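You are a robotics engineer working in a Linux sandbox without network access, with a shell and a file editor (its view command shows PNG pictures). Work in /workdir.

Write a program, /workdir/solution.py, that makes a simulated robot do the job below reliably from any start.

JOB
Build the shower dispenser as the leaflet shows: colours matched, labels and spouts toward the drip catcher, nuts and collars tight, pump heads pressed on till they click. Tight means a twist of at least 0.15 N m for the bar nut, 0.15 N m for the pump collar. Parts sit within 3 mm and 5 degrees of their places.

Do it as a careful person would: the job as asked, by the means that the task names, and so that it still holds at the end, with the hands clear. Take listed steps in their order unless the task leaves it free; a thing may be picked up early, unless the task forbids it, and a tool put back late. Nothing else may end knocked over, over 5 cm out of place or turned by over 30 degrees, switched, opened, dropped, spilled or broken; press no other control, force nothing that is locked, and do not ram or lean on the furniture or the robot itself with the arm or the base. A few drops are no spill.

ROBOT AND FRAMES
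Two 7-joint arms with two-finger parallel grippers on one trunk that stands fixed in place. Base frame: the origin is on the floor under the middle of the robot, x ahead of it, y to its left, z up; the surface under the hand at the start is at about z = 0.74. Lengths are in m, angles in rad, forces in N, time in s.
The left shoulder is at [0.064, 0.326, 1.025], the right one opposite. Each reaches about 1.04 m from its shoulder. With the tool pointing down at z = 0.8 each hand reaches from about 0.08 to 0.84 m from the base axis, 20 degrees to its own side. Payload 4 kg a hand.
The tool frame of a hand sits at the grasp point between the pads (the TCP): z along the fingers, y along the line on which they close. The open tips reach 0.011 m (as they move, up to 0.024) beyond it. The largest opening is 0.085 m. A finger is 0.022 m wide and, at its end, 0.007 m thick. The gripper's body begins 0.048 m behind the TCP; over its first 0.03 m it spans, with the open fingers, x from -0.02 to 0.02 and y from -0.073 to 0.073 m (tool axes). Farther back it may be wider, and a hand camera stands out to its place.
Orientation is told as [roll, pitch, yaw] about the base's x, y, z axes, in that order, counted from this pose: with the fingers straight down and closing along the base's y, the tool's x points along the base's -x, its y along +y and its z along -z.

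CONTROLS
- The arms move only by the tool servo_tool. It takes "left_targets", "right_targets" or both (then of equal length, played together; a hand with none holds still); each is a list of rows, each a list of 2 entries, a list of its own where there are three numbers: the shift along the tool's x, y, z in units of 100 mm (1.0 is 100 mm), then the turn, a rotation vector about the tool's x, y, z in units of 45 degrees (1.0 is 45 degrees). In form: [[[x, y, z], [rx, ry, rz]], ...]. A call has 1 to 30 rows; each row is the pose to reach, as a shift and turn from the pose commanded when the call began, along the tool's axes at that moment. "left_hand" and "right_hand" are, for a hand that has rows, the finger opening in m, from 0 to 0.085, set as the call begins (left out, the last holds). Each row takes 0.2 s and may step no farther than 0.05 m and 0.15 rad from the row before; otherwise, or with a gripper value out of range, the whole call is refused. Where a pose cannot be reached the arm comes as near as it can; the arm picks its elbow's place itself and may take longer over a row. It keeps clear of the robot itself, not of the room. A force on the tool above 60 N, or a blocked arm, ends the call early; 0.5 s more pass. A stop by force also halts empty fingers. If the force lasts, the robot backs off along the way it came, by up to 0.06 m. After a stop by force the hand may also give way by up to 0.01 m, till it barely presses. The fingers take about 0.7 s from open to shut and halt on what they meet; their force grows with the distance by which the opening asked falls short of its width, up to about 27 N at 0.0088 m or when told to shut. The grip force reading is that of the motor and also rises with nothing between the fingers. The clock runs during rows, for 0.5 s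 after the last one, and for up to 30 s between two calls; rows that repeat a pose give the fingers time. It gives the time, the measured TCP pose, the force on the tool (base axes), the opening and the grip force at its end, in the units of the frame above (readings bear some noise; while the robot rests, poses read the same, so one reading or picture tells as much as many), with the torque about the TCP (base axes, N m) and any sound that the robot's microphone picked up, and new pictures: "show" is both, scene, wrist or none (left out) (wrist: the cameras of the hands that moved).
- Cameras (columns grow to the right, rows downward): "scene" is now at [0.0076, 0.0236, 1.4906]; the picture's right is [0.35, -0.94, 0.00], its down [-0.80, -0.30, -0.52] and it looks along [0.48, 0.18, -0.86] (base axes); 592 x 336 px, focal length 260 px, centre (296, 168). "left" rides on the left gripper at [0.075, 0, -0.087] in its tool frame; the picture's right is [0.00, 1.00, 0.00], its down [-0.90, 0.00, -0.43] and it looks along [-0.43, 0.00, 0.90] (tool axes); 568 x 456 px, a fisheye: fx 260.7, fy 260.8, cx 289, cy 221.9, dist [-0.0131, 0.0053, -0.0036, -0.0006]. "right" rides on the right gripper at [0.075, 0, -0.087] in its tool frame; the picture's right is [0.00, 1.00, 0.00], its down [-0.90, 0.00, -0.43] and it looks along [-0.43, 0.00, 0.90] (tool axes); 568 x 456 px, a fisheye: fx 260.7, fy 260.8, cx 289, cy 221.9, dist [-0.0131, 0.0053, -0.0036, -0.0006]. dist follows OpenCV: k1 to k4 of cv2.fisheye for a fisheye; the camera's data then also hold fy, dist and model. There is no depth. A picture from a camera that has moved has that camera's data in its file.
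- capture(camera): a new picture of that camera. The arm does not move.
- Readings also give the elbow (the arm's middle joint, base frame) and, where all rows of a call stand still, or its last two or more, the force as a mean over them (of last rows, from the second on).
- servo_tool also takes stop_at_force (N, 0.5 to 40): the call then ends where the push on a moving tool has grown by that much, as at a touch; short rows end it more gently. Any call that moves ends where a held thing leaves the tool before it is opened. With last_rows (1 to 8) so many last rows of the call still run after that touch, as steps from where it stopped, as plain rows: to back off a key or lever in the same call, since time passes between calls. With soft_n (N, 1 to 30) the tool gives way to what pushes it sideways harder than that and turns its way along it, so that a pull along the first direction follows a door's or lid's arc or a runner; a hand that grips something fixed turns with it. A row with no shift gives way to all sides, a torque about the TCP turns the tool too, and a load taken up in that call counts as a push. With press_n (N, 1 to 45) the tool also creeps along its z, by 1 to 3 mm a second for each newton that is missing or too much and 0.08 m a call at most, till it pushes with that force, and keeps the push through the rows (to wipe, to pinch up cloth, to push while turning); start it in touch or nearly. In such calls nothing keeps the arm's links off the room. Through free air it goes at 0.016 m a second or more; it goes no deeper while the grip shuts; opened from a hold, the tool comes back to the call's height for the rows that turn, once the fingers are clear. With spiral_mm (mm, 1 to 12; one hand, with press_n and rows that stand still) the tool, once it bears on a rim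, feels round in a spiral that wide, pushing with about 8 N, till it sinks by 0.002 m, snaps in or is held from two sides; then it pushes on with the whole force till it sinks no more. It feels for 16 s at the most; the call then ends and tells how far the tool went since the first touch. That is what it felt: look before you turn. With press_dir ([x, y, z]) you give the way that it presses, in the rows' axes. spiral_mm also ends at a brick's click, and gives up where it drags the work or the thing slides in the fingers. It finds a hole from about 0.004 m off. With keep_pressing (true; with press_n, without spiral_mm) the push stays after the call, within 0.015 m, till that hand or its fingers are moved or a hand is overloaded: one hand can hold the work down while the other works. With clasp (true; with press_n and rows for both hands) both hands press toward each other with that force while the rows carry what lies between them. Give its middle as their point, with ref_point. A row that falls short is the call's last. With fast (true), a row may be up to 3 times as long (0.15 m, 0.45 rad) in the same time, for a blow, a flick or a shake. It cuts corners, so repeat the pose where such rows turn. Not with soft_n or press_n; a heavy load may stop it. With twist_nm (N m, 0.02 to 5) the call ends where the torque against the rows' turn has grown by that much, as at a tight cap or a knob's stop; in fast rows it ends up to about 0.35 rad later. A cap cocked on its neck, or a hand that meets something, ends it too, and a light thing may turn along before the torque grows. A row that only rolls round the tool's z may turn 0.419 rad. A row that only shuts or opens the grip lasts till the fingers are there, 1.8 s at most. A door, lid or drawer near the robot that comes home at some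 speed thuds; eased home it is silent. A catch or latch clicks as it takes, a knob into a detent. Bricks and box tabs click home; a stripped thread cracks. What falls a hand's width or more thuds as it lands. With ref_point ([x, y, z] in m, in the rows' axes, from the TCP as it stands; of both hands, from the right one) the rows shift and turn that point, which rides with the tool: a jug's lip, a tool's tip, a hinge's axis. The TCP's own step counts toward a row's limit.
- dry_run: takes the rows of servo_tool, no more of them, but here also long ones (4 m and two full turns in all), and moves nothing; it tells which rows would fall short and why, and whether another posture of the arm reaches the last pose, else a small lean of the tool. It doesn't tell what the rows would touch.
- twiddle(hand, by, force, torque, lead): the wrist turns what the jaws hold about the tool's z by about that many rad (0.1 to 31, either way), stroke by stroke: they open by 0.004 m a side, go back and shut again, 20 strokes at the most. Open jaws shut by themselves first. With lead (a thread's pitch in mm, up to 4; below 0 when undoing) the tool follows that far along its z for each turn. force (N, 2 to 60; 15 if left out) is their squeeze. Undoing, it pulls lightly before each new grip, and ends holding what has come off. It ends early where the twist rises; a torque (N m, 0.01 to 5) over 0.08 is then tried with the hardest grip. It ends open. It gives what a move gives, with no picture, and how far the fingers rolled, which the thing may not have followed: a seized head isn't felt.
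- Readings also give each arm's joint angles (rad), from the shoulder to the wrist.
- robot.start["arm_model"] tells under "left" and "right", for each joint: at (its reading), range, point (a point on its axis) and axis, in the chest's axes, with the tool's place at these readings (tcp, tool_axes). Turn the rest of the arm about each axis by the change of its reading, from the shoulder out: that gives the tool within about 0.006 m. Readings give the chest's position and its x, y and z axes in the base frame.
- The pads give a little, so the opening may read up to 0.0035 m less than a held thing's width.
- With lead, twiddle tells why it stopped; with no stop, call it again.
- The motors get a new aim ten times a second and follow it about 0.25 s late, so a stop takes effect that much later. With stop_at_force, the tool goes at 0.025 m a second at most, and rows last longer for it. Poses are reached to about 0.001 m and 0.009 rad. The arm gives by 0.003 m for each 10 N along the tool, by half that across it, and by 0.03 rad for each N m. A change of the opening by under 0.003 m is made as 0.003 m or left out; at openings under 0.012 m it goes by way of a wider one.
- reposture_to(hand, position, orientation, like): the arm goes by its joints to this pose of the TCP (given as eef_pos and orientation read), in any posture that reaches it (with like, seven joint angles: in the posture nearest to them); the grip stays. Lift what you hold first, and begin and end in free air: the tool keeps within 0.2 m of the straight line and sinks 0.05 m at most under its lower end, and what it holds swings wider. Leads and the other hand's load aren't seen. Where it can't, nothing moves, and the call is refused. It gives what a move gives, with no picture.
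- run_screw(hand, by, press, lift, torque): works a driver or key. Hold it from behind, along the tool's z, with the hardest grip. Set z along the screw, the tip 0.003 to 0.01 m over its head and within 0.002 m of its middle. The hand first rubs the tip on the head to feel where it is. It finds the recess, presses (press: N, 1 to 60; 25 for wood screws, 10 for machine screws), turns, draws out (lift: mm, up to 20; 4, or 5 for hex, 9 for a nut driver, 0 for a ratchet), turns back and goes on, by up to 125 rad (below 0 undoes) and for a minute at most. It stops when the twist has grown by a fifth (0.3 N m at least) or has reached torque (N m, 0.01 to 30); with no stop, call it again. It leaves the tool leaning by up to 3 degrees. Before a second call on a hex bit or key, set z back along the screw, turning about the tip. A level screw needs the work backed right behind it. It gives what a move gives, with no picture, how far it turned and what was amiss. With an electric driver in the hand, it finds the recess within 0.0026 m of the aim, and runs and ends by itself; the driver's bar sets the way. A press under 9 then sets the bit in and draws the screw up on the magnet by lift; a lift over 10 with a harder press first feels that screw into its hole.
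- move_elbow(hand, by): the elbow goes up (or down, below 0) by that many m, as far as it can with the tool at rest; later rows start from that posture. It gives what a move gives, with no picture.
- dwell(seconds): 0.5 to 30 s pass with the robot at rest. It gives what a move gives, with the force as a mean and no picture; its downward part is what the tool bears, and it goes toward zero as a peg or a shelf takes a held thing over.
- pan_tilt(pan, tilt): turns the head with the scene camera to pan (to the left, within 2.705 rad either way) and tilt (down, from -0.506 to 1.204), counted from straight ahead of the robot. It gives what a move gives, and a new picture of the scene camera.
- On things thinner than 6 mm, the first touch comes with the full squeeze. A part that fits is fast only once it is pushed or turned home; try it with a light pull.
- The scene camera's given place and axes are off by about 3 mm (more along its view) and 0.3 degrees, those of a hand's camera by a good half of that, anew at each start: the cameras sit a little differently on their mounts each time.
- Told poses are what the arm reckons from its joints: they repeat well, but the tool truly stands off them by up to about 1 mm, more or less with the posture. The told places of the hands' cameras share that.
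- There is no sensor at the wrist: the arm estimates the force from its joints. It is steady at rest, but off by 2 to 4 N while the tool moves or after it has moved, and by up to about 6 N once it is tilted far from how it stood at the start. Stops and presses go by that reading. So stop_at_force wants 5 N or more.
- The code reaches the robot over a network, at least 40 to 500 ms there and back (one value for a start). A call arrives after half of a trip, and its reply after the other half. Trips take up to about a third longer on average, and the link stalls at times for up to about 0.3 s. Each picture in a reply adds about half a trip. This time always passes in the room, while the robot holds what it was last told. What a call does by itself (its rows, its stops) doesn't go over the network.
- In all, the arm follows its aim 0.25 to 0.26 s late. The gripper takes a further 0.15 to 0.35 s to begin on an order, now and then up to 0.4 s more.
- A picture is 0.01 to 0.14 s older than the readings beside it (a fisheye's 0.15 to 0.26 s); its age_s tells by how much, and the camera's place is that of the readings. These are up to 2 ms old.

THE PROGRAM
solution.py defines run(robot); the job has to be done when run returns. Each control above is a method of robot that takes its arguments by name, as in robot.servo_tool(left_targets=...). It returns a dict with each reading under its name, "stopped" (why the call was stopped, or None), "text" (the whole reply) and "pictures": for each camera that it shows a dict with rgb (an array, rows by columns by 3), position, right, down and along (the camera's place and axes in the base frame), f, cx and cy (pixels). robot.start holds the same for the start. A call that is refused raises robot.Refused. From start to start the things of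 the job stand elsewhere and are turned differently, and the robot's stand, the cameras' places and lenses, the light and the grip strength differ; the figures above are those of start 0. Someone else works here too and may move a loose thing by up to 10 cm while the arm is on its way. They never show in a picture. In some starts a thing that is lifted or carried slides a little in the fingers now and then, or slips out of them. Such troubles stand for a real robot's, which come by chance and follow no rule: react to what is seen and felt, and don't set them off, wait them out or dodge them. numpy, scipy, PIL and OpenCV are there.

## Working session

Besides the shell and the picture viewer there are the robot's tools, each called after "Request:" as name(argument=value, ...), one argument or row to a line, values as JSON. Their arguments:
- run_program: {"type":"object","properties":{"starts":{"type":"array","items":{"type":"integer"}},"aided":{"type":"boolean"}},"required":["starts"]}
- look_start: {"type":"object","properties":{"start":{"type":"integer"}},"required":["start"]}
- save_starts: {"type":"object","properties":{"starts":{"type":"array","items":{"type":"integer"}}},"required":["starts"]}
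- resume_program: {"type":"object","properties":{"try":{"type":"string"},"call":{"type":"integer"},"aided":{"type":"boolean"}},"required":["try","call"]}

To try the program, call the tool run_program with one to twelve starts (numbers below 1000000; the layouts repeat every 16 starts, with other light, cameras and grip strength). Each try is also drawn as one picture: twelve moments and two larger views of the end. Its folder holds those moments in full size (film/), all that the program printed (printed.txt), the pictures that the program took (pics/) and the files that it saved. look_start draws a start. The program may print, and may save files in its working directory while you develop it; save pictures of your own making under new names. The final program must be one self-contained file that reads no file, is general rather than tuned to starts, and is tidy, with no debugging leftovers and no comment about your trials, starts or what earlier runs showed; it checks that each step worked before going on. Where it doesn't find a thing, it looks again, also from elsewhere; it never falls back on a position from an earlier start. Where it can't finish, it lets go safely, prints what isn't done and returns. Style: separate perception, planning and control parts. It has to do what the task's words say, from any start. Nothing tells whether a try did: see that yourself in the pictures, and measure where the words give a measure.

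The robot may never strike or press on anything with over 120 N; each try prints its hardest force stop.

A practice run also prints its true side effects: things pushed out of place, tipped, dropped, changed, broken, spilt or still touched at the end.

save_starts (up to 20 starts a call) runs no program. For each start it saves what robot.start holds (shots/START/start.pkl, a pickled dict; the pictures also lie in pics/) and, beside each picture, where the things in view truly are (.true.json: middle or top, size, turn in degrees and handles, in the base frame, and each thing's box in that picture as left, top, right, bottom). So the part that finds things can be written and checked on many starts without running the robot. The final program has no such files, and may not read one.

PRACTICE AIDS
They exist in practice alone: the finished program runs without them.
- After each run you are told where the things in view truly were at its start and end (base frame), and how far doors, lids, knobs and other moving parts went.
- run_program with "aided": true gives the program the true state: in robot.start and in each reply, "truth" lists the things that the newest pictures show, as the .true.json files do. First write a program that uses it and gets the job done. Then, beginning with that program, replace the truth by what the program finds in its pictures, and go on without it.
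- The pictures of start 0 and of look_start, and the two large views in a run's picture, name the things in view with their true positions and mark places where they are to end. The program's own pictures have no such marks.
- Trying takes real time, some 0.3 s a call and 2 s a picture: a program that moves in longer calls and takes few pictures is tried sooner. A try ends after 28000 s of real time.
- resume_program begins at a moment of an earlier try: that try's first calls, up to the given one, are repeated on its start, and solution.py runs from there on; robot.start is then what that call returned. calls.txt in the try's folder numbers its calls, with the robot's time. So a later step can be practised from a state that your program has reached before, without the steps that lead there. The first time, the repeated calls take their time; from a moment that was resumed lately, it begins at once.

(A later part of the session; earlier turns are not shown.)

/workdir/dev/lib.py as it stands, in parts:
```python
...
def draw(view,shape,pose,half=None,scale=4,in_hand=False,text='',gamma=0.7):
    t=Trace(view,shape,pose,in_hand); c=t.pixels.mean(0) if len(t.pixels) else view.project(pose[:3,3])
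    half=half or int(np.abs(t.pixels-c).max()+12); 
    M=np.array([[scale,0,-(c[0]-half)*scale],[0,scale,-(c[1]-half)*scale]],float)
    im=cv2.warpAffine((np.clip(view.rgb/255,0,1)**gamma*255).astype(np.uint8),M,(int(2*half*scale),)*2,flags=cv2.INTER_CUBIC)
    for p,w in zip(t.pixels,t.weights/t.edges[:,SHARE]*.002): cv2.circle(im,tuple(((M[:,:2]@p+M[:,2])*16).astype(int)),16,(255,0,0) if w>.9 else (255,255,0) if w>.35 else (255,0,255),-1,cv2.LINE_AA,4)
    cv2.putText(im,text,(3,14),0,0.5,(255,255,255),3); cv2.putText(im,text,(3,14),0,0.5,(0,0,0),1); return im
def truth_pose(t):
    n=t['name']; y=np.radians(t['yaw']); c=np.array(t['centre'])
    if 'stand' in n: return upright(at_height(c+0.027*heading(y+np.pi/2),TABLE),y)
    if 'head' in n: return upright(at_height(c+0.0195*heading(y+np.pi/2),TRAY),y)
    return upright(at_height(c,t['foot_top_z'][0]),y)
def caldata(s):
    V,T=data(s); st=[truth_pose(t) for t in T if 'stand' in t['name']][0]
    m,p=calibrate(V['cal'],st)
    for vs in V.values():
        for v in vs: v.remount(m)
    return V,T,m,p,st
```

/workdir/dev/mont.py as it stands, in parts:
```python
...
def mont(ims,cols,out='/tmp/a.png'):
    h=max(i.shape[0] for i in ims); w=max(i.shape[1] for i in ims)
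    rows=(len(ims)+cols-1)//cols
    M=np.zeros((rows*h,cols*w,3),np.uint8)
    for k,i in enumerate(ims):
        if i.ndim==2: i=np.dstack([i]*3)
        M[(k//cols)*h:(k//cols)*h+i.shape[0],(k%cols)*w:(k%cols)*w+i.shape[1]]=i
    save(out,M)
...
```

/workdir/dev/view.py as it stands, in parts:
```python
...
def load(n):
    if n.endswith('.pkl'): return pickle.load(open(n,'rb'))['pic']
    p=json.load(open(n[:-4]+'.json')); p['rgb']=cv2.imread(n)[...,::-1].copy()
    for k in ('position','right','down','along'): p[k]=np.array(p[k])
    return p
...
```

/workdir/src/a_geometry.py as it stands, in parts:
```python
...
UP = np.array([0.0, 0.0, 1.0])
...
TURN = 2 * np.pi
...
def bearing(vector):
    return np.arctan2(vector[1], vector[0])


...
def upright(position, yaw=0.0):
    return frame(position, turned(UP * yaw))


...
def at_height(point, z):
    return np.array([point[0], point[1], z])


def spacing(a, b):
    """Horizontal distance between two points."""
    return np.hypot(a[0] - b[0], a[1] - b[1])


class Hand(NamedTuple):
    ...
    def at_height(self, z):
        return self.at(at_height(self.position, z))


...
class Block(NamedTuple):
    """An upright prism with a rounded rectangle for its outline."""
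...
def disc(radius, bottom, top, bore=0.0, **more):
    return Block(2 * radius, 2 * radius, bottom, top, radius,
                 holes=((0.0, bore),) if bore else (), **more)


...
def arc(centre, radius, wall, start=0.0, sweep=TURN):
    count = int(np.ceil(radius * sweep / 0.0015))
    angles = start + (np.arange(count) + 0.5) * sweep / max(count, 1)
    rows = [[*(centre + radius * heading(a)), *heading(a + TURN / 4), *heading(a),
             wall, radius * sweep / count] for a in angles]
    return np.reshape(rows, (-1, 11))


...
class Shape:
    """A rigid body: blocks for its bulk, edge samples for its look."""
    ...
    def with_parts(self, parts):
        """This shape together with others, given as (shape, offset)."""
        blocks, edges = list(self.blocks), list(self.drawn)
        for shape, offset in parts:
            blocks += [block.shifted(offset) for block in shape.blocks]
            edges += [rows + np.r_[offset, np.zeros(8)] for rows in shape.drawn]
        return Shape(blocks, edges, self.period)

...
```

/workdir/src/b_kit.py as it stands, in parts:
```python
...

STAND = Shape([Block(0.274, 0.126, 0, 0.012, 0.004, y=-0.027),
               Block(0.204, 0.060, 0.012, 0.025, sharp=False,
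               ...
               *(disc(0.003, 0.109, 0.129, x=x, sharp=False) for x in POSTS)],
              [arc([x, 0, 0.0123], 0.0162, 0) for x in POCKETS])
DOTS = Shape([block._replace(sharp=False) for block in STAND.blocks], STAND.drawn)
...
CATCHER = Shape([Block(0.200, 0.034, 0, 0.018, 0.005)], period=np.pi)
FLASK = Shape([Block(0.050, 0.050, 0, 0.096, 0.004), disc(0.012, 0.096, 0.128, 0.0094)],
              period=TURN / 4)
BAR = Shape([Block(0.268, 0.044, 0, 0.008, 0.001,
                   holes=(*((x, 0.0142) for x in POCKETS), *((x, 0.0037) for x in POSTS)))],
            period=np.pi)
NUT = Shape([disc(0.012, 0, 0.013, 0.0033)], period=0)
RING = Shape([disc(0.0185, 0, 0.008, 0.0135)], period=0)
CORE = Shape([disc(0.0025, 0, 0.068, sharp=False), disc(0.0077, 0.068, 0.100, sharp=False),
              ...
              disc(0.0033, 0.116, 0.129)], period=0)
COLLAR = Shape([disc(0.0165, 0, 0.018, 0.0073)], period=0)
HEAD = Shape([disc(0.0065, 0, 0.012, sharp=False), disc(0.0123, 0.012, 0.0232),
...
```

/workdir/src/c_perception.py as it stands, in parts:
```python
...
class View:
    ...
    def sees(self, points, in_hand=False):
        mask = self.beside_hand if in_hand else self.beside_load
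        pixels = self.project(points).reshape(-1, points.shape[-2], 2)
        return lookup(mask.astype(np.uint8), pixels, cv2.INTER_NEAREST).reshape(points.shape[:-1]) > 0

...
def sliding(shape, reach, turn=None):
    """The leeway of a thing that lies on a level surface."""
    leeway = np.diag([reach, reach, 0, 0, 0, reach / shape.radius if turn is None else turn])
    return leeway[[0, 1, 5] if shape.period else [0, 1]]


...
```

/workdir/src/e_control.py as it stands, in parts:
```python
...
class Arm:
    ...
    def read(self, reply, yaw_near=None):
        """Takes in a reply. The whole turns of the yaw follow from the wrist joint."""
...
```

```bash
cd /workdir && cat src/e_control.py dev/lib.py dev/mont.py dev/py; cat /tmp/t1.py /tmp/t2.py
```

```text
# =============================================================================
# Control
# =============================================================================

class Arm:
    """Moves one hand through absolute poses by way of the relative servo rows."""

    STEP, SWING = 0.04, 0.135                           # most per row
    SCATTER = np.diag([0.0005] * 3 + [0.004] * 3) ** 2  # of reached about commanded poses
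    DRIFT = np.diag([0.00012] * 3 + [0.0003] * 3) ** 2

    def __init__(self, robot, side):
        self.robot, self.side = robot, side
        self.shoulder = np.add(robot.start["chest position"],
                               at_height(robot.start["arm_model"][side]["point"][0], 0))
        self.read(robot.start, 0.0)
        self.resume()

    def read(self, reply, yaw_near=None):
        """Takes in a reply. The whole turns of the yaw follow from the wrist joint."""
        self.reply = reply
        self.joints = reply[f"{self.side}_joint angles"]
        self.width = reply[f"{self.side}_grip_width"]
        self.force = np.array(reply[f"{self.side}_ft_force"])
        position = np.array(reply[f"{self.side}_eef_pos"])
        roll, pitch, yaw = reply[f"{self.side}_orientation"]
        if yaw_near is None:
            yaw_near = bearing(position - self.shoulder) + np.pi - self.joints[6]
        self.hand = Hand(position, yaw_near + wrap(yaw - yaw_near), pitch, roll)

    def resume(self):
        """After a call that steers by itself, rows count from where the hand is."""
        self.commanded, self.doubt = self.hand, self.SCATTER.copy()

    def move(self, goal=None, opening=None, step=STEP, hold=0, **options):
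        """Goes straight to the goal. Returns why it was stopped, or None."""
        goal = self.commanded if goal is None else goal
        while True:
            start = np.r_[self.commanded.position, self.commanded[1:]]
            change = np.r_[goal.position, goal[1:]] - start
            count = int(np.ceil(max(np.linalg.norm(change[:3]) / step,
                                    np.abs(change[3:]).sum() / self.SWING, 1e-9)))
            last = count + hold <= 30
            shares = np.minimum(np.arange(1, (count + hold if last else 20) + 1) / count, 1)
            path = [Hand(p[:3], *p[3:]) for p in start + shares[:, None] * change]
            asked = {key: value for key, value in options.items() if last or key != "show"}
            if opening is not None:
                asked[f"{self.side}_hand"], opening = float(opening), None
            stopped = self.follow(path, asked)
            if stopped or last:
                return stopped

    def follow(self, path, options):
        before, to_tool = self.commanded, inverse(self.commanded.pose)
        rows = [[list(step[:3, 3] / 0.1), list(turn_of(step[:3, :3]) / (np.pi / 4))]
                for step in (to_tool @ hand.pose for hand in path)]
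        reply = self.robot.servo_tool(**{f"{self.side}_targets": rows}, **options)
        goal, stopped = path[-1], reply["stopped"]
        self.read(reply, None if stopped and self.side == "left" else goal.yaw)
        travel, miss = goal.position - before.position, self.hand.position - goal.position
        if stopped and "force on the tool changed" in stopped and travel.any():
            line = travel / np.linalg.norm(travel)
            self.commanded = goal.at(goal.position + line * (miss @ line))
        elif stopped or "press_n" in options:
            self.resume()
        elif np.linalg.norm(miss) > 0.012:
            self.resume()
            return "the arm fell short"
        else:
            self.commanded = goal
            if np.linalg.norm(travel) > 0.008 and "stop_at_force" not in options:
                self.reckon(travel)
        return stopped

    def reckon(self, travel):
        """A Kalman step on the commanded pose, which the robot doesn't tell."""
        lever = np.eye(6)
        lever[:3, 3:] = np.cross(np.eye(3), travel).T
        doubt = lever @ self.doubt @ lever.T + self.DRIFT
        gain = doubt @ np.linalg.inv(doubt + self.SCATTER)
        told, seen = self.commanded.pose, self.hand.pose
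        error = np.r_[seen[:3, 3] - told[:3, 3], turn_of(seen[:3, :3] @ told[:3, :3].T)]
        self.commanded = hand_of(nudged(told, gain @ error), self.commanded.yaw)
        self.doubt = doubt - gain @ doubt

    def picture(self, goal=None, **options):
        """Moves, comes to rest and returns the hand camera's picture."""
        if self.move(goal, hold=2, show="wrist", **options) or not self.reply["pictures"]:
            self.move(hold=2, show="wrist")
        return self.reply["pictures"][self.side]

    def twiddle(self, by, lead, torque):
        """Screws what is between the jaws; returns the angle rolled and any stop."""
        reply = self.robot.twiddle(hand=self.side, by=by, force=15, torque=torque, lead=lead)
        self.read(reply)
        self.resume()
        return reply.get("fingers rolled", 0.0), reply["stopped"]
import sys,pickle,time,glob; sys.path.insert(0,'/workdir/dev')
for _f in sorted(glob.glob('/workdir/src/[a-f]_*.py')): exec(compile(open(_f).read(),_f,'exec'))
np.set_printoptions(suppress=True,linewidth=200,precision=4)
import mont as _m
def data(s,mount=np.zeros(6)):
    d=pickle.load(open(glob.glob(f'/workdir/runs/*_start{s}/data.pkl')[0],'rb')); V={}
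    for l in d['log']: V.setdefault(l['tag'],[]).append(View(l['pic'],mount,frame(l['p'],l['axes']),l['w']))
    return V,d['truth']
def draw(view,shape,pose,half=None,scale=4,in_hand=False,text='',gamma=0.7):
    t=Trace(view,shape,pose,in_hand); c=t.pixels.mean(0) if len(t.pixels) else view.project(pose[:3,3])
    half=half or int(np.abs(t.pixels-c).max()+12); 
    M=np.array([[scale,0,-(c[0]-half)*scale],[0,scale,-(c[1]-half)*scale]],float)
    im=cv2.warpAffine((np.clip(view.rgb/255,0,1)**gamma*255).astype(np.uint8),M,(int(2*half*scale),)*2,flags=cv2.INTER_CUBIC)
    for p,w in zip(t.pixels,t.weights/t.edges[:,SHARE]*.002): cv2.circle(im,tuple(((M[:,:2]@p+M[:,2])*16).astype(int)),16,(255,0,0) if w>.9 else (255,255,0) if w>.35 else (255,0,255),-1,cv2.LINE_AA,4)
    cv2.putText(im,text,(3,14),0,0.5,(255,255,255),3); cv2.putText(im,text,(3,14),0,0.5,(0,0,0),1); return im
def truth_pose(t):
    n=t['name']; y=np.radians(t['yaw']); c=np.array(t['centre'])
    if 'stand' in n: return upright(at_height(c+0.027*heading(y+np.pi/2),TABLE),y)
    if 'head' in n: return upright(at_height(c+0.0195*heading(y+np.pi/2),TRAY),y)
    return upright(at_height(c,t['foot_top_z'][0]),y)
def caldata(s):
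    V,T=data(s); st=[truth_pose(t) for t in T if 'stand' in t['name']][0]
    m,p=calibrate(V['cal'],st)
    for vs in V.values():
        for v in vs: v.remount(m)
    return V,T,m,p,st
import sys; sys.path.insert(0,'/workdir/dev')
from view import *
def mont(ims,cols,out='/tmp/a.png'):
    h=max(i.shape[0] for i in ims); w=max(i.shape[1] for i in ims)
    rows=(len(ims)+cols-1)//cols
    M=np.zeros((rows*h,cols*w,3),np.uint8)
    for k,i in enumerate(ims):
        if i.ndim==2: i=np.dstack([i]*3)
        M[(k//cols)*h:(k//cols)*h+i.shape[0],(k%cols)*w:(k%cols)*w+i.shape[1]]=i
    save(out,M)
if __name__=='__main__':
    s=float(sys.argv[1]); cols=int(sys.argv[2])
    ims=[]
    for f in sys.argv[3:]:
        im=load(f)['rgb']
        if im.shape[0]==456: im=im[:340][::-1,::-1]
        im=cv2.resize(im,None,fx=s,fy=s,interpolation=cv2.INTER_CUBIC)
        cv2.putText(im,f.split('/')[-1],(3,14),0,0.5,(255,255,0),1)
        ims.append(im)
    mont(ims,cols)
#!/bin/bash
PYTHONPATH=$PYTHONPATH:/workdir/dev exec python3 "$@"
from lib import *
KINDS=dict(stand=(STAND,TABLE,1),rack=(RACK,TRAY,1),bar=(BAR,.756,1),catcher=(CATCHER,TRAY,1),flask=(FLASK,TRAY,3),ring=(RING,TRAY,3),nut=(NUT,TRAY,2),collar=(COLLAR,TRAY,3),head=(HEAD,TRAY,3),core=(CORE,.748,3))
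for s in map(int,sys.argv[1:]):
    V,T=data(s); P=Plan(V['survey'],(0.15,-0.45),(0.80,0.9),0.0015); print('START',s)
    for n,(sh,z,k) in KINDS.items():
        t0=time.time(); c=P.search(sh,frame((0,0,z)),k+2); t1=time.time(); out=[]
        for p,sc in c:
            vs=sorted([v for v in V['survey'] if v.sees(p[None,:3,3]+UP*sh.top)[0]],key=lambda v:spacing(v.eye,p[:3,3]))[:2]
            f=fit(vs,sh,p,sliding(sh,.003)); out.append(f'({f.pose[0,3]:.3f},{f.pose[1,3]:.3f},{np.degrees(yaw_of(f.pose)):.0f}) {sc:.2f}/{f.score:.2f}')
        print(f'{n:8s}{t1-t0:.1f}s {time.time()-t1:.1f}s ',' '.join(out[:k]),' || ',' '.join(out[k:]))
from lib import *
ims=[]; off={}
def groups(sh,e):
    return np.array([f"z{q[2]*1000:.0f}{'s' if max(abs(q[3]),abs(q[4]))>.99999 else 'c'}{'x' if abs(q[6])>.99999 else 'y' if abs(q[7])>.99999 else ''}{'+' if q[6]+q[7]>0 else '-'}" if max(abs(q[3]),abs(q[4]))>.99999 else f"z{q[2]*1000:.0f}c{'o' if min((q[:2]-[x,0])@q[6:8]+10*abs(abs(q[0]-x)>.02) for x in (0,.072,-.072,.122,-.122))>0 else 'i'}" for q in e])
for s in range(16,28):
    V,T,m,p,st=caldata(s); per=[fit([v],STAND,p,sliding(STAND,.002)) for v in V['cal']]
    print(s,np.round(m*1000,2),'err',np.round((p-st)[:2,3]*1000,1),'views',np.round([np.hypot(*(f.pose-p)[:2,3])*1000 for f in per],2),np.round([f.score for f in per],2))
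    items=[('stand',STAND,V['cal'][0],p)]
    for tag,sh,key in (('flask',FLASK,'gel'),('catcher',CATCHER,'catcher'),('bar',BAR,'locking'),('ring',RING,'ring'),('nut',NUT,'nut'),('collar',COLLAR,'collar'),('head',HEAD,'head'),('core',CORE,'core')):
        v=V[tag][0]; q=min([truth_pose(t) for t in T if key in t['name']],key=lambda q:spacing(q[:3,3],v.eye))
        if tag=='collar': q=Plan([v],v.eye-.05,v.eye+.05).search(sh,frame((0,0,TRAY)),1)[0][0]
        items.append((tag,sh,v,q))
    c=np.mean([truth_pose(t)[:3,3] for t in T if 'core' in t['name']],0); items.append(('rack',RACK,min(V['survey'],key=lambda v:spacing(v.eye,c)),upright(at_height(c,TRAY),yaw_of(items[-1][3]))))
    for tag,sh,v,q in items:
        f=fit([v],sh,q,sliding(sh,.003)); t=Trace(v,sh,f.pose); o,tr=t.nearest_edges(3.0)
        r=np.sum(t.rates()[:,:3]*(t.edges[:,OUTWARD]@f.pose[:3,:3].T),1); g=groups(sh,t.edges)
        for k in set(g):
            if (tr[g==k]>.4).sum()>3: off.setdefault((tag,k),[]).append(np.median((o/r)[(g==k)&(tr>.4)])*1000)
        off.setdefault((tag,'score'),[]).append(f.score)
        if s==int(sys.argv[1]): im=draw(v,sh,f.pose,text=f'{tag} {f.score:.2f}'); w=780 if tag in('stand','bar','catcher','rack') else 260; ims.append(cv2.resize(im,(w,w),interpolation=cv2.INTER_AREA))
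for k in sorted(off): print(k,np.round(np.median(off[k]),2),np.round(np.std(off[k]),2),len(off[k]),end=' | ')
big=[i[200:580] for i in ims if i.shape[0]>300]; sm=[i for i in ims if i.shape[0]<300]
_m.save('/tmp/a.png',np.vstack([np.hstack(big[:2]),np.hstack(big[2:]),np.hstack(sm)]))
```

```bash
cd /workdir && ls start0/pics pics shots | head -60; ls runs/014_start4 runs/014_start4/film; cat exp/m8.py; tail -30 runs/014_start4/printed.txt
```

```text
pics:

shots:
0
1
10
11
12
13
14
15
2
3
4
5
6
7
8
9

start0/pics:
000_left.json
000_left.png
000_right.json
000_right.png
000_scene.json
000_scene.png
runs/014_start4:
calls.txt
film
film.png
pics
printed.txt
solution.py

runs/014_start4/film:
00_607s.png
01_607s.png
02_640s.png
03_640s.png
04_640s.png
05_640s.png
06_677s.png
07_677s.png
08_677s.png
09_677s.png
10_684s.png
11_684s.png
import pickle
def run(robot):
    robot.start['arm_model']={'left':{'point':[[0.06,0.33,0]]}}
    L=Arm(robot,'left'); H=lambda p,y,pi=0:Hand(np.array(p),y,pi)
    def shot(tag,h):
        pickle.dump({'pic':L.picture(h)},open(tag+'.pkl','wb')); print(tag,L.hand,L.reply['stopped'])
    print(L.move(H([0.44,0.286,1.0],0.0),opening=0.085))
    y=1.5*np.pi
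    L.move(H([0.475,0.33,1.0],y)); shot('side',H([0.475,0.31,0.96],y,-1.15)); L.move(H([0.475,0.37,0.96],y,-1.15)); shot('side2',H([0.475,0.37,0.93],y,-1.15))
    L.move(H([0.475,0.33,1.0],y))
    L.move(H([0.50,-0.082,1.0],0.0)); shot('core',H([0.51,-0.082,0.90],0.0,-0.8))
push p [0.4876 0.2853 0.9315] F [-3.7  0.7  0.7] T [-0.18 -0.4   0.07] w 0.0248 gf 30.2 {'t': 659.9, 'stopped in row 8 (left hand)': "the force on the tool changed by as much as was asked; the commanded pose now lies on the row's line, as far along as the tool got"}
24 floor 0.8969
, tilt: [0.412, 0.956]
stopped in row 8 (left hand): the force on the tool changed by as much as was asked; the commanded pose now lies on the row's line, as far along as the tool got
    T pump core [0.489, 0.286, 0.845] -86.0 0 [0.78, 0.909]
    T pump core [0.548, -0.082, 0.812] -87.0 0 [0.748, 0.877]
    T pump core [0.551, -0.152, 0.812] -87.0 0 [0.748, 0.877]
    T pump head [0.47, 0.285, 0.909] -88.0 0 [0.897, 0.921]
  STOP stopped in row 9 (left hand): the force on the tool changed by as much as was asked; the c
push p [0.4883 0.2856 0.9299] F [-2.  -0.1  1.7] T [ 0.02 -0.25  0.13] w 0.0248 gf 31.1 {'t': 664.0, 'stopped in row 9 (left hand)': "the force on the tool changed by as much as was asked; the commanded pose now lies on the row's line, as far along as the tool got"}
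30 floor 0.8953
, tilt: [0.412, 0.956]
stopped in row 9 (left hand): the force on the tool changed by as much as was asked; the commanded pose now lies on the row's line, as far along as the tool got
    T pump core [0.489, 0.286, 0.845] -86.0 0 [0.78, 0.909]
    T pump core [0.548, -0.082, 0.812] -87.0 0 [0.748, 0.877]
    T pump core [0.551, -0.152, 0.812] -87.0 0 [0.748, 0.877]
    T pump head [0.47, 0.285, 0.91] -88.0 3 [0.897, 0.924]
push p [0.4893 0.2852 0.9281] F [-6.2  1.6 27.7] T [ 0.16 -0.45  0.13] w 0.0244 gf 30.2 {'t': 667.6}
36 floor 0.8935000000000001
, tilt: [0.412, 0.956]
    T pump core [0.49, 0.285, 0.845] -86.0 1 [0.78, 0.909]
    T pump core [0.548, -0.082, 0.812] -87.0 0 [0.748, 0.877]
    T pump core [0.551, -0.152, 0.812] -87.0 0 [0.748, 0.877]
    T pump head [0.471, 0.285, 0.91] -88.0 4 [0.896, 0.925]
    T dispenser stand [0.461, 0.214, 0.804] -90.0 0 [0.74, 0.869]
    T pump core [0.488, 0.286, 0.844] -86.0 0 [0.78, 0.909]
    T pump core [0.548, -0.082, 0.812] -87.0 0 [0.748, 0.877]
    T pump core [0.551, -0.152, 0.812] -87.0 0 [0.748, 0.877]
    T pump head [0.468, 0.285, 0.909] -88.0 1 [0.897, 0.922]
  circ [0.4881 0.2844 0.921 ] coarse d [0.67 0.17] r 11.29 q 0.58 s 0.79
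```

View /workdir/start0/pics/000_scene.png

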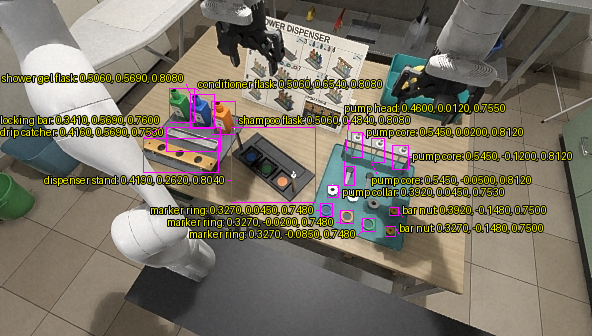

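```bash
cd /workdir && sed -i 's/^_m.save/import mont; mont.save/' /tmp/t2.py && cp /tmp/t2.py dev/t_offsets.py && cp /tmp/t1.py dev/t_survey.py && time dev/py dev/t_offsets.py 16 2>&1 | tail -3
```

```text
26 [ 2.11  1.06 -1.68 -0.27  4.34  0.07] err [-0.4  0.6] views [0.21 0.26 0.35 0.16 0.26 0.05 0.2 ] [0.84 0.89 0.88 0.81 0.92 0.93 0.9 ]
27 [ 1.03  1.13 -0.35 -1.22  3.91 -2.21] err [0.9 0.8] views [0.19 0.38 0.12 0.15 0.59 0.11 0.18] [0.83 0.89 0.85 0.81 0.92 0.9  0.91]
('bar', 'score') 0.93 0.01 12 | ('bar', np.str_('z0ci')) -2.85 1.44 5 | ('bar', np.str_('z8ci')) 0.04 0.09 12 | ('bar', np.str_('z8sx-')) -0.5 0.26 12 | ('bar', np.str_('z8sy+')) -0.07 0.05 12 | ('bar', np.str_('z8sy-')) -0.07 0.04 12 | ('catcher', 'score') 0.96 0.02 12 | ('catcher', np.str_('z18co')) -0.34 0.44 12 | ('catcher', np.str_('z18sx+')) 0.22 0.0 1 | ('catcher', np.str_('z18sx-')) 0.05 0.07 11 | ('catcher', np.str_('z18sy+')) -0.05 0.09 12 | ('catcher', np.str_('z18sy-')) -0.05 0.09 12 | ('collar', 'score') 0.95 0.03 12 | ('collar', np.str_('z0ci')) -1.02 1.25 2 | ('collar', np.str_('z18ci')) 0.08 0.05 12 | ('collar', np.str_('z18co')) 0.28 0.09 12 | ('core', 'score') 0.65 0.05 12 | ('core', np.str_('z102co')) -0.09 0.08 12 | ('core', np.str_('z116co')) 0.27 0.15 12 | ('core', np.str_('z129co')) -0.17 0.31 12 | ('flask', 'score') 0.57 0.02 12 | ('flask', np.str_('z128ci')) -0.07 0.07 12 | ('flask', np.str_('z128co')) 0.06 0.03 12 | ('flask', np.str_('z96sx+')) -0.55 0.27 12 | ('flask', np.str_('z96sx-')) -0.61 0.08 12 | ('flask', np.str_('z96sy+')) -0.79 0.06 12 | ('flask', np.str_('z96sy-')) -0.72 0.1 12 | ('head', 'score') 0.75 0.02 12 | ('head', np.str_('z20co')) 0.13 0.18 12 | ('head', np.str_('z20sy-')) -1.08 0.0 1 | ('head', np.str_('z21co')) 0.04 0.05 12 | ('head', np.str_('z22co'))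 -0.07 0.07 12 | ('head', np.str_('z23co')) 0.03 0.03 12 | ('nut', 'score') 0.95 0.01 12 | ('nut', np.str_('z13ci')) -0.1 0.06 12 | ('nut', np.str_('z13co')) 0.18 0.06 12 | ('rack', 'score') 0.63 0.17 12 | ('rack', np.str_('z104sx-')) 0.18 0.23 2 | ('rack', np.str_('z104sy+')) -0.03 1.02 12 | ('rack', np.str_('z104sy-')) -0.02 1.29 12 | ('ring', 'score') 0.97 0.01 12 | ('ring', np.str_('z8ci')) -0.05 0.07 12 | ('ring', np.str_('z8co')) 0.21 0.04 12 | ('stand', 'score') 0.84 0.04 12 | ('stand', np.str_('z12co')) -0.2 0.05 12 | ('stand', np.str_('z12sx+')) -1.15 0.46 9 | ('stand', np.str_('z12sx-')) -1.15 0.29 9 | ('stand', np.str_('z12sy+')) -0.49 0.27 12 | ('stand', np.str_('z12sy-')) -0.81 0.19 12 | 
real	0m26.878s
user	0m36.568s
sys	0m0.630s
```

View /tmp/a.png

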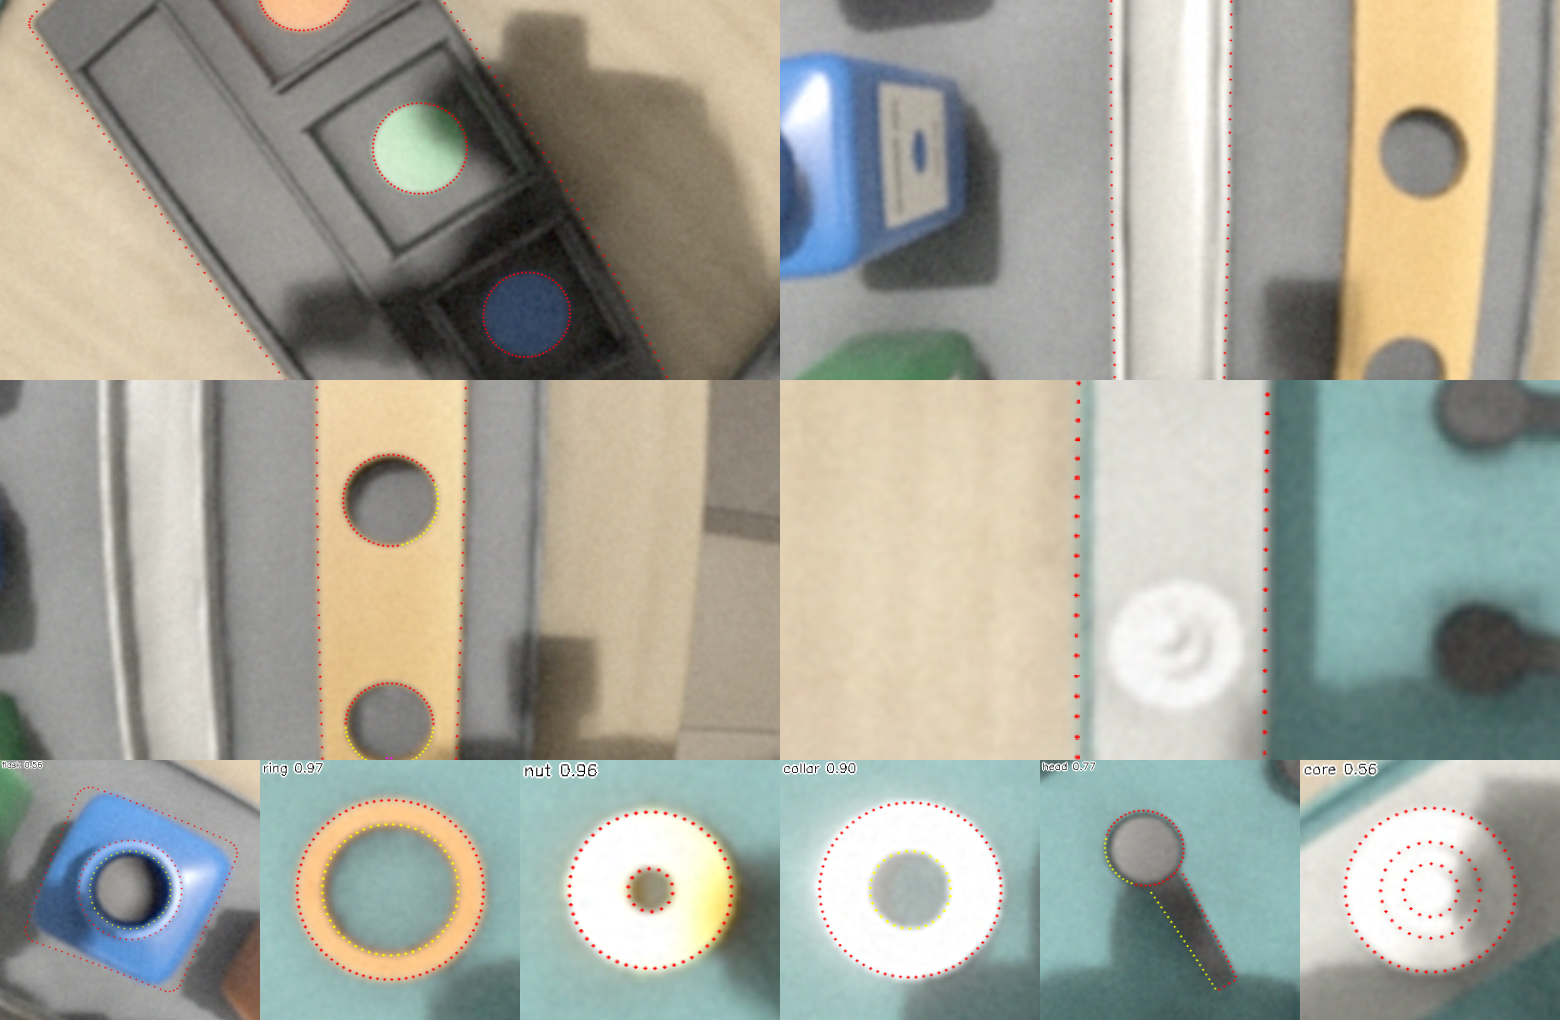

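```bash
cd /workdir && cat > /tmp/t3.py <<'E'
from lib import *
D=[caldata(s) for s in range(16,28)]
def near(V,q,k=2): return sorted([v for v in V['survey'] if v.sees(q[None,:3,3]+UP*.1)[0]],key=lambda v:spacing(v.eye,q[:3,3]))[:k]
print('flask')
for top in (0.080,0.084,0.087,0.090,0.093):
  for cr in (0.004,0.007,0.009):
    sh=Shape([Block(0.05,0.05,0,top,cr),disc(0.012,top,0.128,0.0094)],period=TURN/4); a=[];b=[];c=[]
    for V,T,m,p,st in D:
        v=V['flask'][0]; q=min([truth_pose(t) for t in T if 'flask' in t['name']],key=lambda q:spacing(q[:3,3],v.eye))
        a.append(fit([v],sh,q,sliding(sh,.003)).score); b.append(fit(near(V,q),sh,q,sliding(sh,.003)).score); c.append(fit(V['flaskback'],sh,q,sliding(sh,.003)).score)
    print(top,cr,np.round([np.mean(a),np.mean(b),np.mean(c)],2))
print('stand')
for top in (0.009,0.010,0.011,0.012):
  for d in (0,0.001,0.002):
   for cr in (0.004,0.008):
    sh=Shape([Block(0.274-d,0.126-d,0,top,cr,y=-0.027),*STAND.blocks[1:]],[arc([x,0,0.0123],0.016,0) for x in POCKETS]); 
    print(top,d,cr,np.round(np.mean([[fit([v],sh,p,sliding(sh,.0005)).score for v in V['cal']] for V,T,m,p,st in D[:6]],0),2))
E
time dev/py /tmp/t3.py; cat shots/0/pics/*scene*.true.json | python3 -c "
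import json,sys
d=json.load(sys.stdin); print(type(d)); 
for t in (d if isinstance(d,list) else d.get('things',d)): print(t)"
```

```text
flask
0.08 0.004 [0.67 0.63 0.64]
0.08 0.007 [0.67 0.64 0.65]
0.08 0.009 [0.65 0.64 0.65]
0.084 0.004 [0.8  0.67 0.71]
0.084 0.007 [0.83 0.69 0.73]
0.084 0.009 [0.78 0.69 0.72]
0.087 0.004 [0.82 0.72 0.75]
0.087 0.007 [0.88 0.75 0.79]
0.087 0.009 [0.88 0.75 0.79]
0.09 0.004 [0.78 0.73 0.77]
0.09 0.007 [0.85 0.77 0.82]
0.09 0.009 [0.88 0.78 0.84]
0.093 0.004 [0.66 0.71 0.7 ]
0.093 0.007 [0.7  0.74 0.75]
0.093 0.009 [0.76 0.76 0.79]
stand
0.009 0 0.004 [0.89 0.93 0.92 0.9  0.91 0.93 0.91]
0.009 0 0.008 [0.88 0.92 0.91 0.88 0.91 0.92 0.91]
0.009 0.001 0.004 [0.86 0.9  0.89 0.86 0.9  0.93 0.9 ]
0.009 0.001 0.008 [0.85 0.89 0.88 0.85 0.89 0.92 0.89]
0.009 0.002 0.004 [0.74 0.76 0.75 0.73 0.79 0.88 0.79]
0.009 0.002 0.008 [0.73 0.75 0.73 0.71 0.78 0.87 0.78]
0.01 0 0.004 [0.89 0.94 0.92 0.9  0.92 0.93 0.92]
0.01 0 0.008 [0.88 0.93 0.92 0.89 0.91 0.93 0.91]
0.01 0.001 0.004 [0.89 0.94 0.92 0.9  0.92 0.93 0.91]
0.01 0.001 0.008 [0.88 0.92 0.91 0.88 0.91 0.92 0.91]
0.01 0.002 0.004 [0.83 0.87 0.85 0.83 0.86 0.91 0.86]
0.01 0.002 0.008 [0.81 0.86 0.83 0.82 0.85 0.9  0.85]
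0.011 0 0.004 [0.88 0.92 0.91 0.89 0.91 0.93 0.91]
0.011 0 0.008 [0.87 0.92 0.91 0.89 0.91 0.93 0.91]
0.011 0.001 0.004 [0.89 0.94 0.93 0.9  0.92 0.93 0.92]
0.011 0.001 0.008 [0.89 0.93 0.92 0.89 0.91 0.92 0.91]
0.011 0.002 0.004 [0.88 0.92 0.9  0.89 0.9  0.92 0.89]
0.011 0.002 0.008 [0.86 0.91 0.89 0.87 0.88 0.91 0.88]
0.012 0 0.004 [0.83 0.87 0.86 0.84 0.89 0.92 0.89]
0.012 0 0.008 [0.83 0.87 0.87 0.85 0.9  0.92 0.89]
0.012 0.001 0.004 [0.88 0.93 0.92 0.9  0.92 0.93 0.92]
0.012 0.001 0.008 [0.88 0.93 0.92 0.89 0.91 0.93 0.91]
0.012 0.002 0.004 [0.89 0.93 0.92 0.9  0.91 0.92 0.9 ]
0.012 0.002 0.008 [0.88 0.92 0.91 0.89 0.9  0.92 0.9 ]
<class 'dict'>
{'name': 'dispenser stand', 'centre': [0.419, 0.262, 0.804], 'size': [0.274, 0.126, 0.129], 'yaw': 69.0, 'tilt': 0, 'foot_top_z': [0.74, 0.869], 'box': [231, 127, 315, 202]}
{'name': 'drip catcher', 'centre': [0.416, 0.569, 0.753], 'size': [0.2, 0.034, 0.018], 'yaw': -90.0, 'tilt': 0, 'foot_top_z': [0.744, 0.762], 'box': [166, 127, 220, 151]}
{'name': 'locking bar', 'centre': [0.341, 0.569, 0.76], 'size': [0.268, 0.044, 0.008], 'yaw': -90.0, 'tilt': 0, 'foot_top_z': [0.756, 0.764], 'box': [143, 138, 218, 172]}
{'name': 'shampoo flask', 'centre': [0.506, 0.484, 0.808], 'size': [0.05, 0.05, 0.128], 'yaw': -90.0, 'tilt': 0, 'foot_top_z': [0.744, 0.872], 'box': [211, 101, 235, 134]}
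{'name': 'marker ring', 'centre': [0.327, -0.02, 0.748], 'size': [0.036, 0.036, 0.008], 'yaw': -90.0, 'tilt': 0, 'foot_top_z': [0.744, 0.752], 'box': [340, 210, 353, 223]}
{'name': 'pump core', 'centre': [0.545, 0.02, 0.812], 'size': [0.025, 0.025, 0.129], 'yaw': -90.0, 'tilt': 0, 'foot_top_z': [0.748, 0.877], 'box': [351, 132, 362, 157]}
{'name': 'conditioner flask', 'centre': [0.506, 0.654, 0.808], 'size': [0.05, 0.05, 0.128], 'yaw': -90.0, 'tilt': 0, 'foot_top_z': [0.744, 0.872], 'box': [169, 88, 194, 122]}
{'name': 'marker ring', 'centre': [0.327, -0.085, 0.748], 'size': [0.036, 0.036, 0.008], 'yaw': -90.0, 'tilt': 0, 'foot_top_z': [0.744, 0.752], 'box': [362, 218, 375, 231]}
{'name': 'pump core', 'centre': [0.545, -0.05, 0.812], 'size': [0.025, 0.025, 0.129], 'yaw': -90.0, 'tilt': 0, 'foot_top_z': [0.748, 0.877], 'box': [371, 138, 384, 162]}
{'name': 'shower gel flask', 'centre': [0.506, 0.569, 0.808], 'size': [0.05, 0.05, 0.128], 'yaw': -90.0, 'tilt': 0, 'foot_top_z': [0.744, 0.872], 'box': [190, 94, 214, 128]}
{'name': 'marker ring', 'centre': [0.327, 0.045, 0.748], 'size': [0.036, 0.036, 0.008], 'yaw': -90.0, 'tilt': 0, 'foot_top_z': [0.744, 0.752], 'box': [320, 203, 332, 216]}
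{'name': 'pump core', 'centre': [0.545, -0.12, 0.812], 'size': [0.025, 0.025, 0.129], 'yaw': -90.0, 'tilt': 0, 'foot_top_z': [0.748, 0.877], 'box': [392, 145, 408, 169]}
{'name': 'bar nut', 'centre': [0.327, -0.148, 0.75], 'size': [0.023, 0.023, 0.013], 'yaw': -90.0, 'tilt': 0, 'foot_top_z': [0.744, 0.757], 'box': [385, 226, 395, 236]}
{'name': 'bar nut', 'centre': [0.392, -0.148, 0.75], 'size': [0.023, 0.023, 0.013], 'yaw': -90.0, 'tilt': 0, 'foot_top_z': [0.744, 0.757], 'box': [389, 207, 398, 215]}
{'name': 'pump collar', 'centre': [0.392, 0.045, 0.753], 'size': [0.032, 0.032, 0.018], 'yaw': -90.0, 'tilt': 0, 'foot_top_z': [0.744, 0.762], 'box': [327, 185, 338, 197]}
{'name': 'pump head', 'centre': [0.46, 0.012, 0.755], 'size': [0.025, 0.064, 0.024], 'yaw': -90.0, 'tilt': 3, 'foot_top_z': [0.742, 0.769], 'box': [344, 166, 354, 185]}
real	1m10.609s
user	1m49.515s
sys	0m3.962s
```

```bash
cd /workdir && python3 - <<'E'
import re
p='src/b_kit.py'; s=open(p).read()
s=s.replace("Block(0.274, 0.126, 0, 0.012, 0.004, y=-0.027)","Block(0.2735, 0.1255, 0, 0.0105, 0.004, y=-0.027)")
s=s.replace("0.0123], 0.0162, 0)","0.0123], 0.016, 0)")
s=s.replace("""FLASK = Shape([Block(0.050, 0.050, 0, 0.096, 0.004), disc(0.012, 0.096, 0.128, 0.0094)],
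              period=TURN / 4)""","""FLASK = Shape([Block(0.050, 0.050, 0, 0.089, 0.008),
               Block(0.040, 0.040, 0.089, 0.096, 0.008, sharp=False),
               disc(0.012, 0.096, 0.128, 0.0094)], period=TURN / 4)""")
s=s.replace("Block(0.268, 0.044, 0, 0.008, 0.001,","Block(0.2675, 0.044, 0, 0.008, 0.001,")
s=s.replace("disc(0.012, 0, 0.013, 0.0033)","disc(0.0121, 0, 0.013, 0.0033)").replace("disc(0.0185, 0, 0.008","disc(0.0186, 0, 0.008").replace("disc(0.0165, 0, 0.018","disc(0.0167, 0, 0.018")
open(p,'w').write(s)
E
cat > /tmp/t4.py <<'E'
from lib import *
import mont
V,T,m,p,st=caldata(int(sys.argv[1]))
ims=[np.clip(v.rgb,0,255).astype(np.uint8)[:380] for v in V['survey']]+[np.clip(v.rgb,0,255).astype(np.uint8)[:380] for v in V['core']]
mont.mont([cv2.resize(i,None,fx=.85,fy=.85,interpolation=cv2.INTER_AREA) for i in ims],4)
E
dev/py /tmp/t4.py 18
```

```text
(no output)
```

View /tmp/a.png

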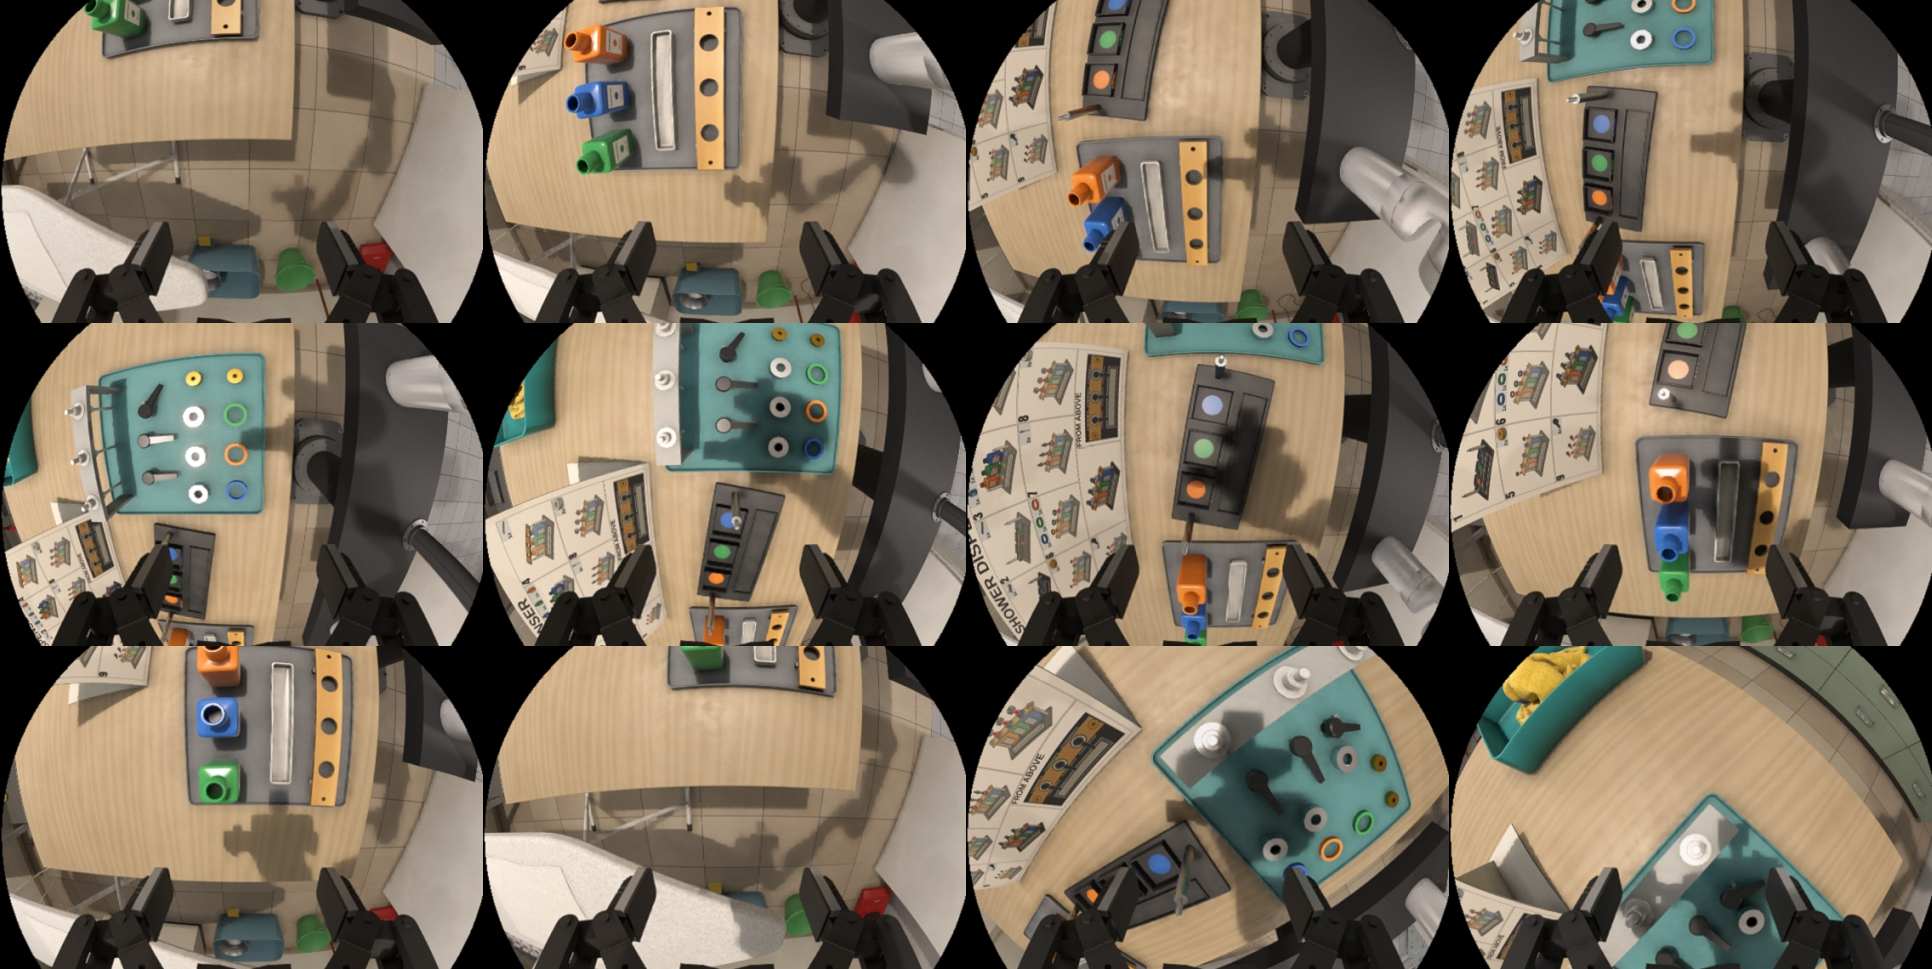

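```bash
cd /workdir && cat > /tmp/t3.py <<'E'
from lib import *
import mont
D=[caldata(s) for s in range(16,28)]
pickle.dump([(m,p) for V,T,m,p,st in D],open('dev/cal.pkl','wb'))
def near(V,q,k=2): return sorted([v for v in V['survey'] if v.sees(q[None,:3,3]+UP*.1)[0]],key=lambda v:spacing(v.eye,q[:3,3]))[:k]
def rackpose(T):
    c=np.array([truth_pose(t)[:3,3] for t in T if 'core' in t['name']]); c=c[np.argsort(c[:,1])]
    return upright(at_height(c.mean(0),TRAY),bearing(c[-1]-c[0])),len(c)
for L,W,top in [(.19,w,t) for w in (.030,.032,.034,.036) for t in (.102,.104)]+[(l,.032,.104) for l in (.18,.184,.188,.192,.196,.2)]:
    sh=Shape([Block(L,W,top-.004,top)],period=np.pi).with_parts([(CORE,(x,0,.004)) for x in RACK_HOLES]); a=[];b=[]
    for V,T,m,p,st in D:
        q,n=rackpose(T)
        if n<3: continue
        a.append(fit(V['core'],sh,q,sliding(sh,.003)).score); b.append(fit(near(V,q),sh,q,sliding(sh,.003)).score)
    print(L,W,top,np.round([np.mean(a),np.mean(b)],3),len(a))
ims=[]
sh=Shape([Block(.19,.032,.1,.104)],period=np.pi).with_parts([(CORE,(x,0,.004)) for x in RACK_HOLES])
for V,T,m,p,st in D[:6]:
    q,n=rackpose(T); f=fit(V['core'],sh,q,sliding(sh,.003)); ims.append(cv2.resize(draw(V['core'][0],sh,f.pose,text=f'{f.score:.2f}',gamma=1.5),(640,640),interpolation=cv2.INTER_AREA))
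mont.mont(ims,3)
E
time dev/py /tmp/t3.py
```

```text
0.19 0.03 0.102 [0.43  0.639] 12
0.19 0.03 0.104 [0.486 0.645] 12
0.19 0.032 0.102 [0.689 0.695] 12
0.19 0.032 0.104 [0.689 0.695] 12
0.19 0.034 0.102 [0.558 0.641] 12
0.19 0.034 0.104 [0.554 0.651] 12
0.19 0.036 0.102 [0.519 0.588] 12
0.19 0.036 0.104 [0.51 0.58] 12
0.18 0.032 0.104 [0.685 0.696] 12
0.184 0.032 0.104 [0.686 0.694] 12
0.188 0.032 0.104 [0.687 0.695] 12
0.192 0.032 0.104 [0.689 0.695] 12
0.196 0.032 0.104 [0.69  0.697] 12
0.2 0.032 0.104 [0.694 0.697] 12
real	0m56.569s
user	1m23.725s
sys	0m3.763s
```

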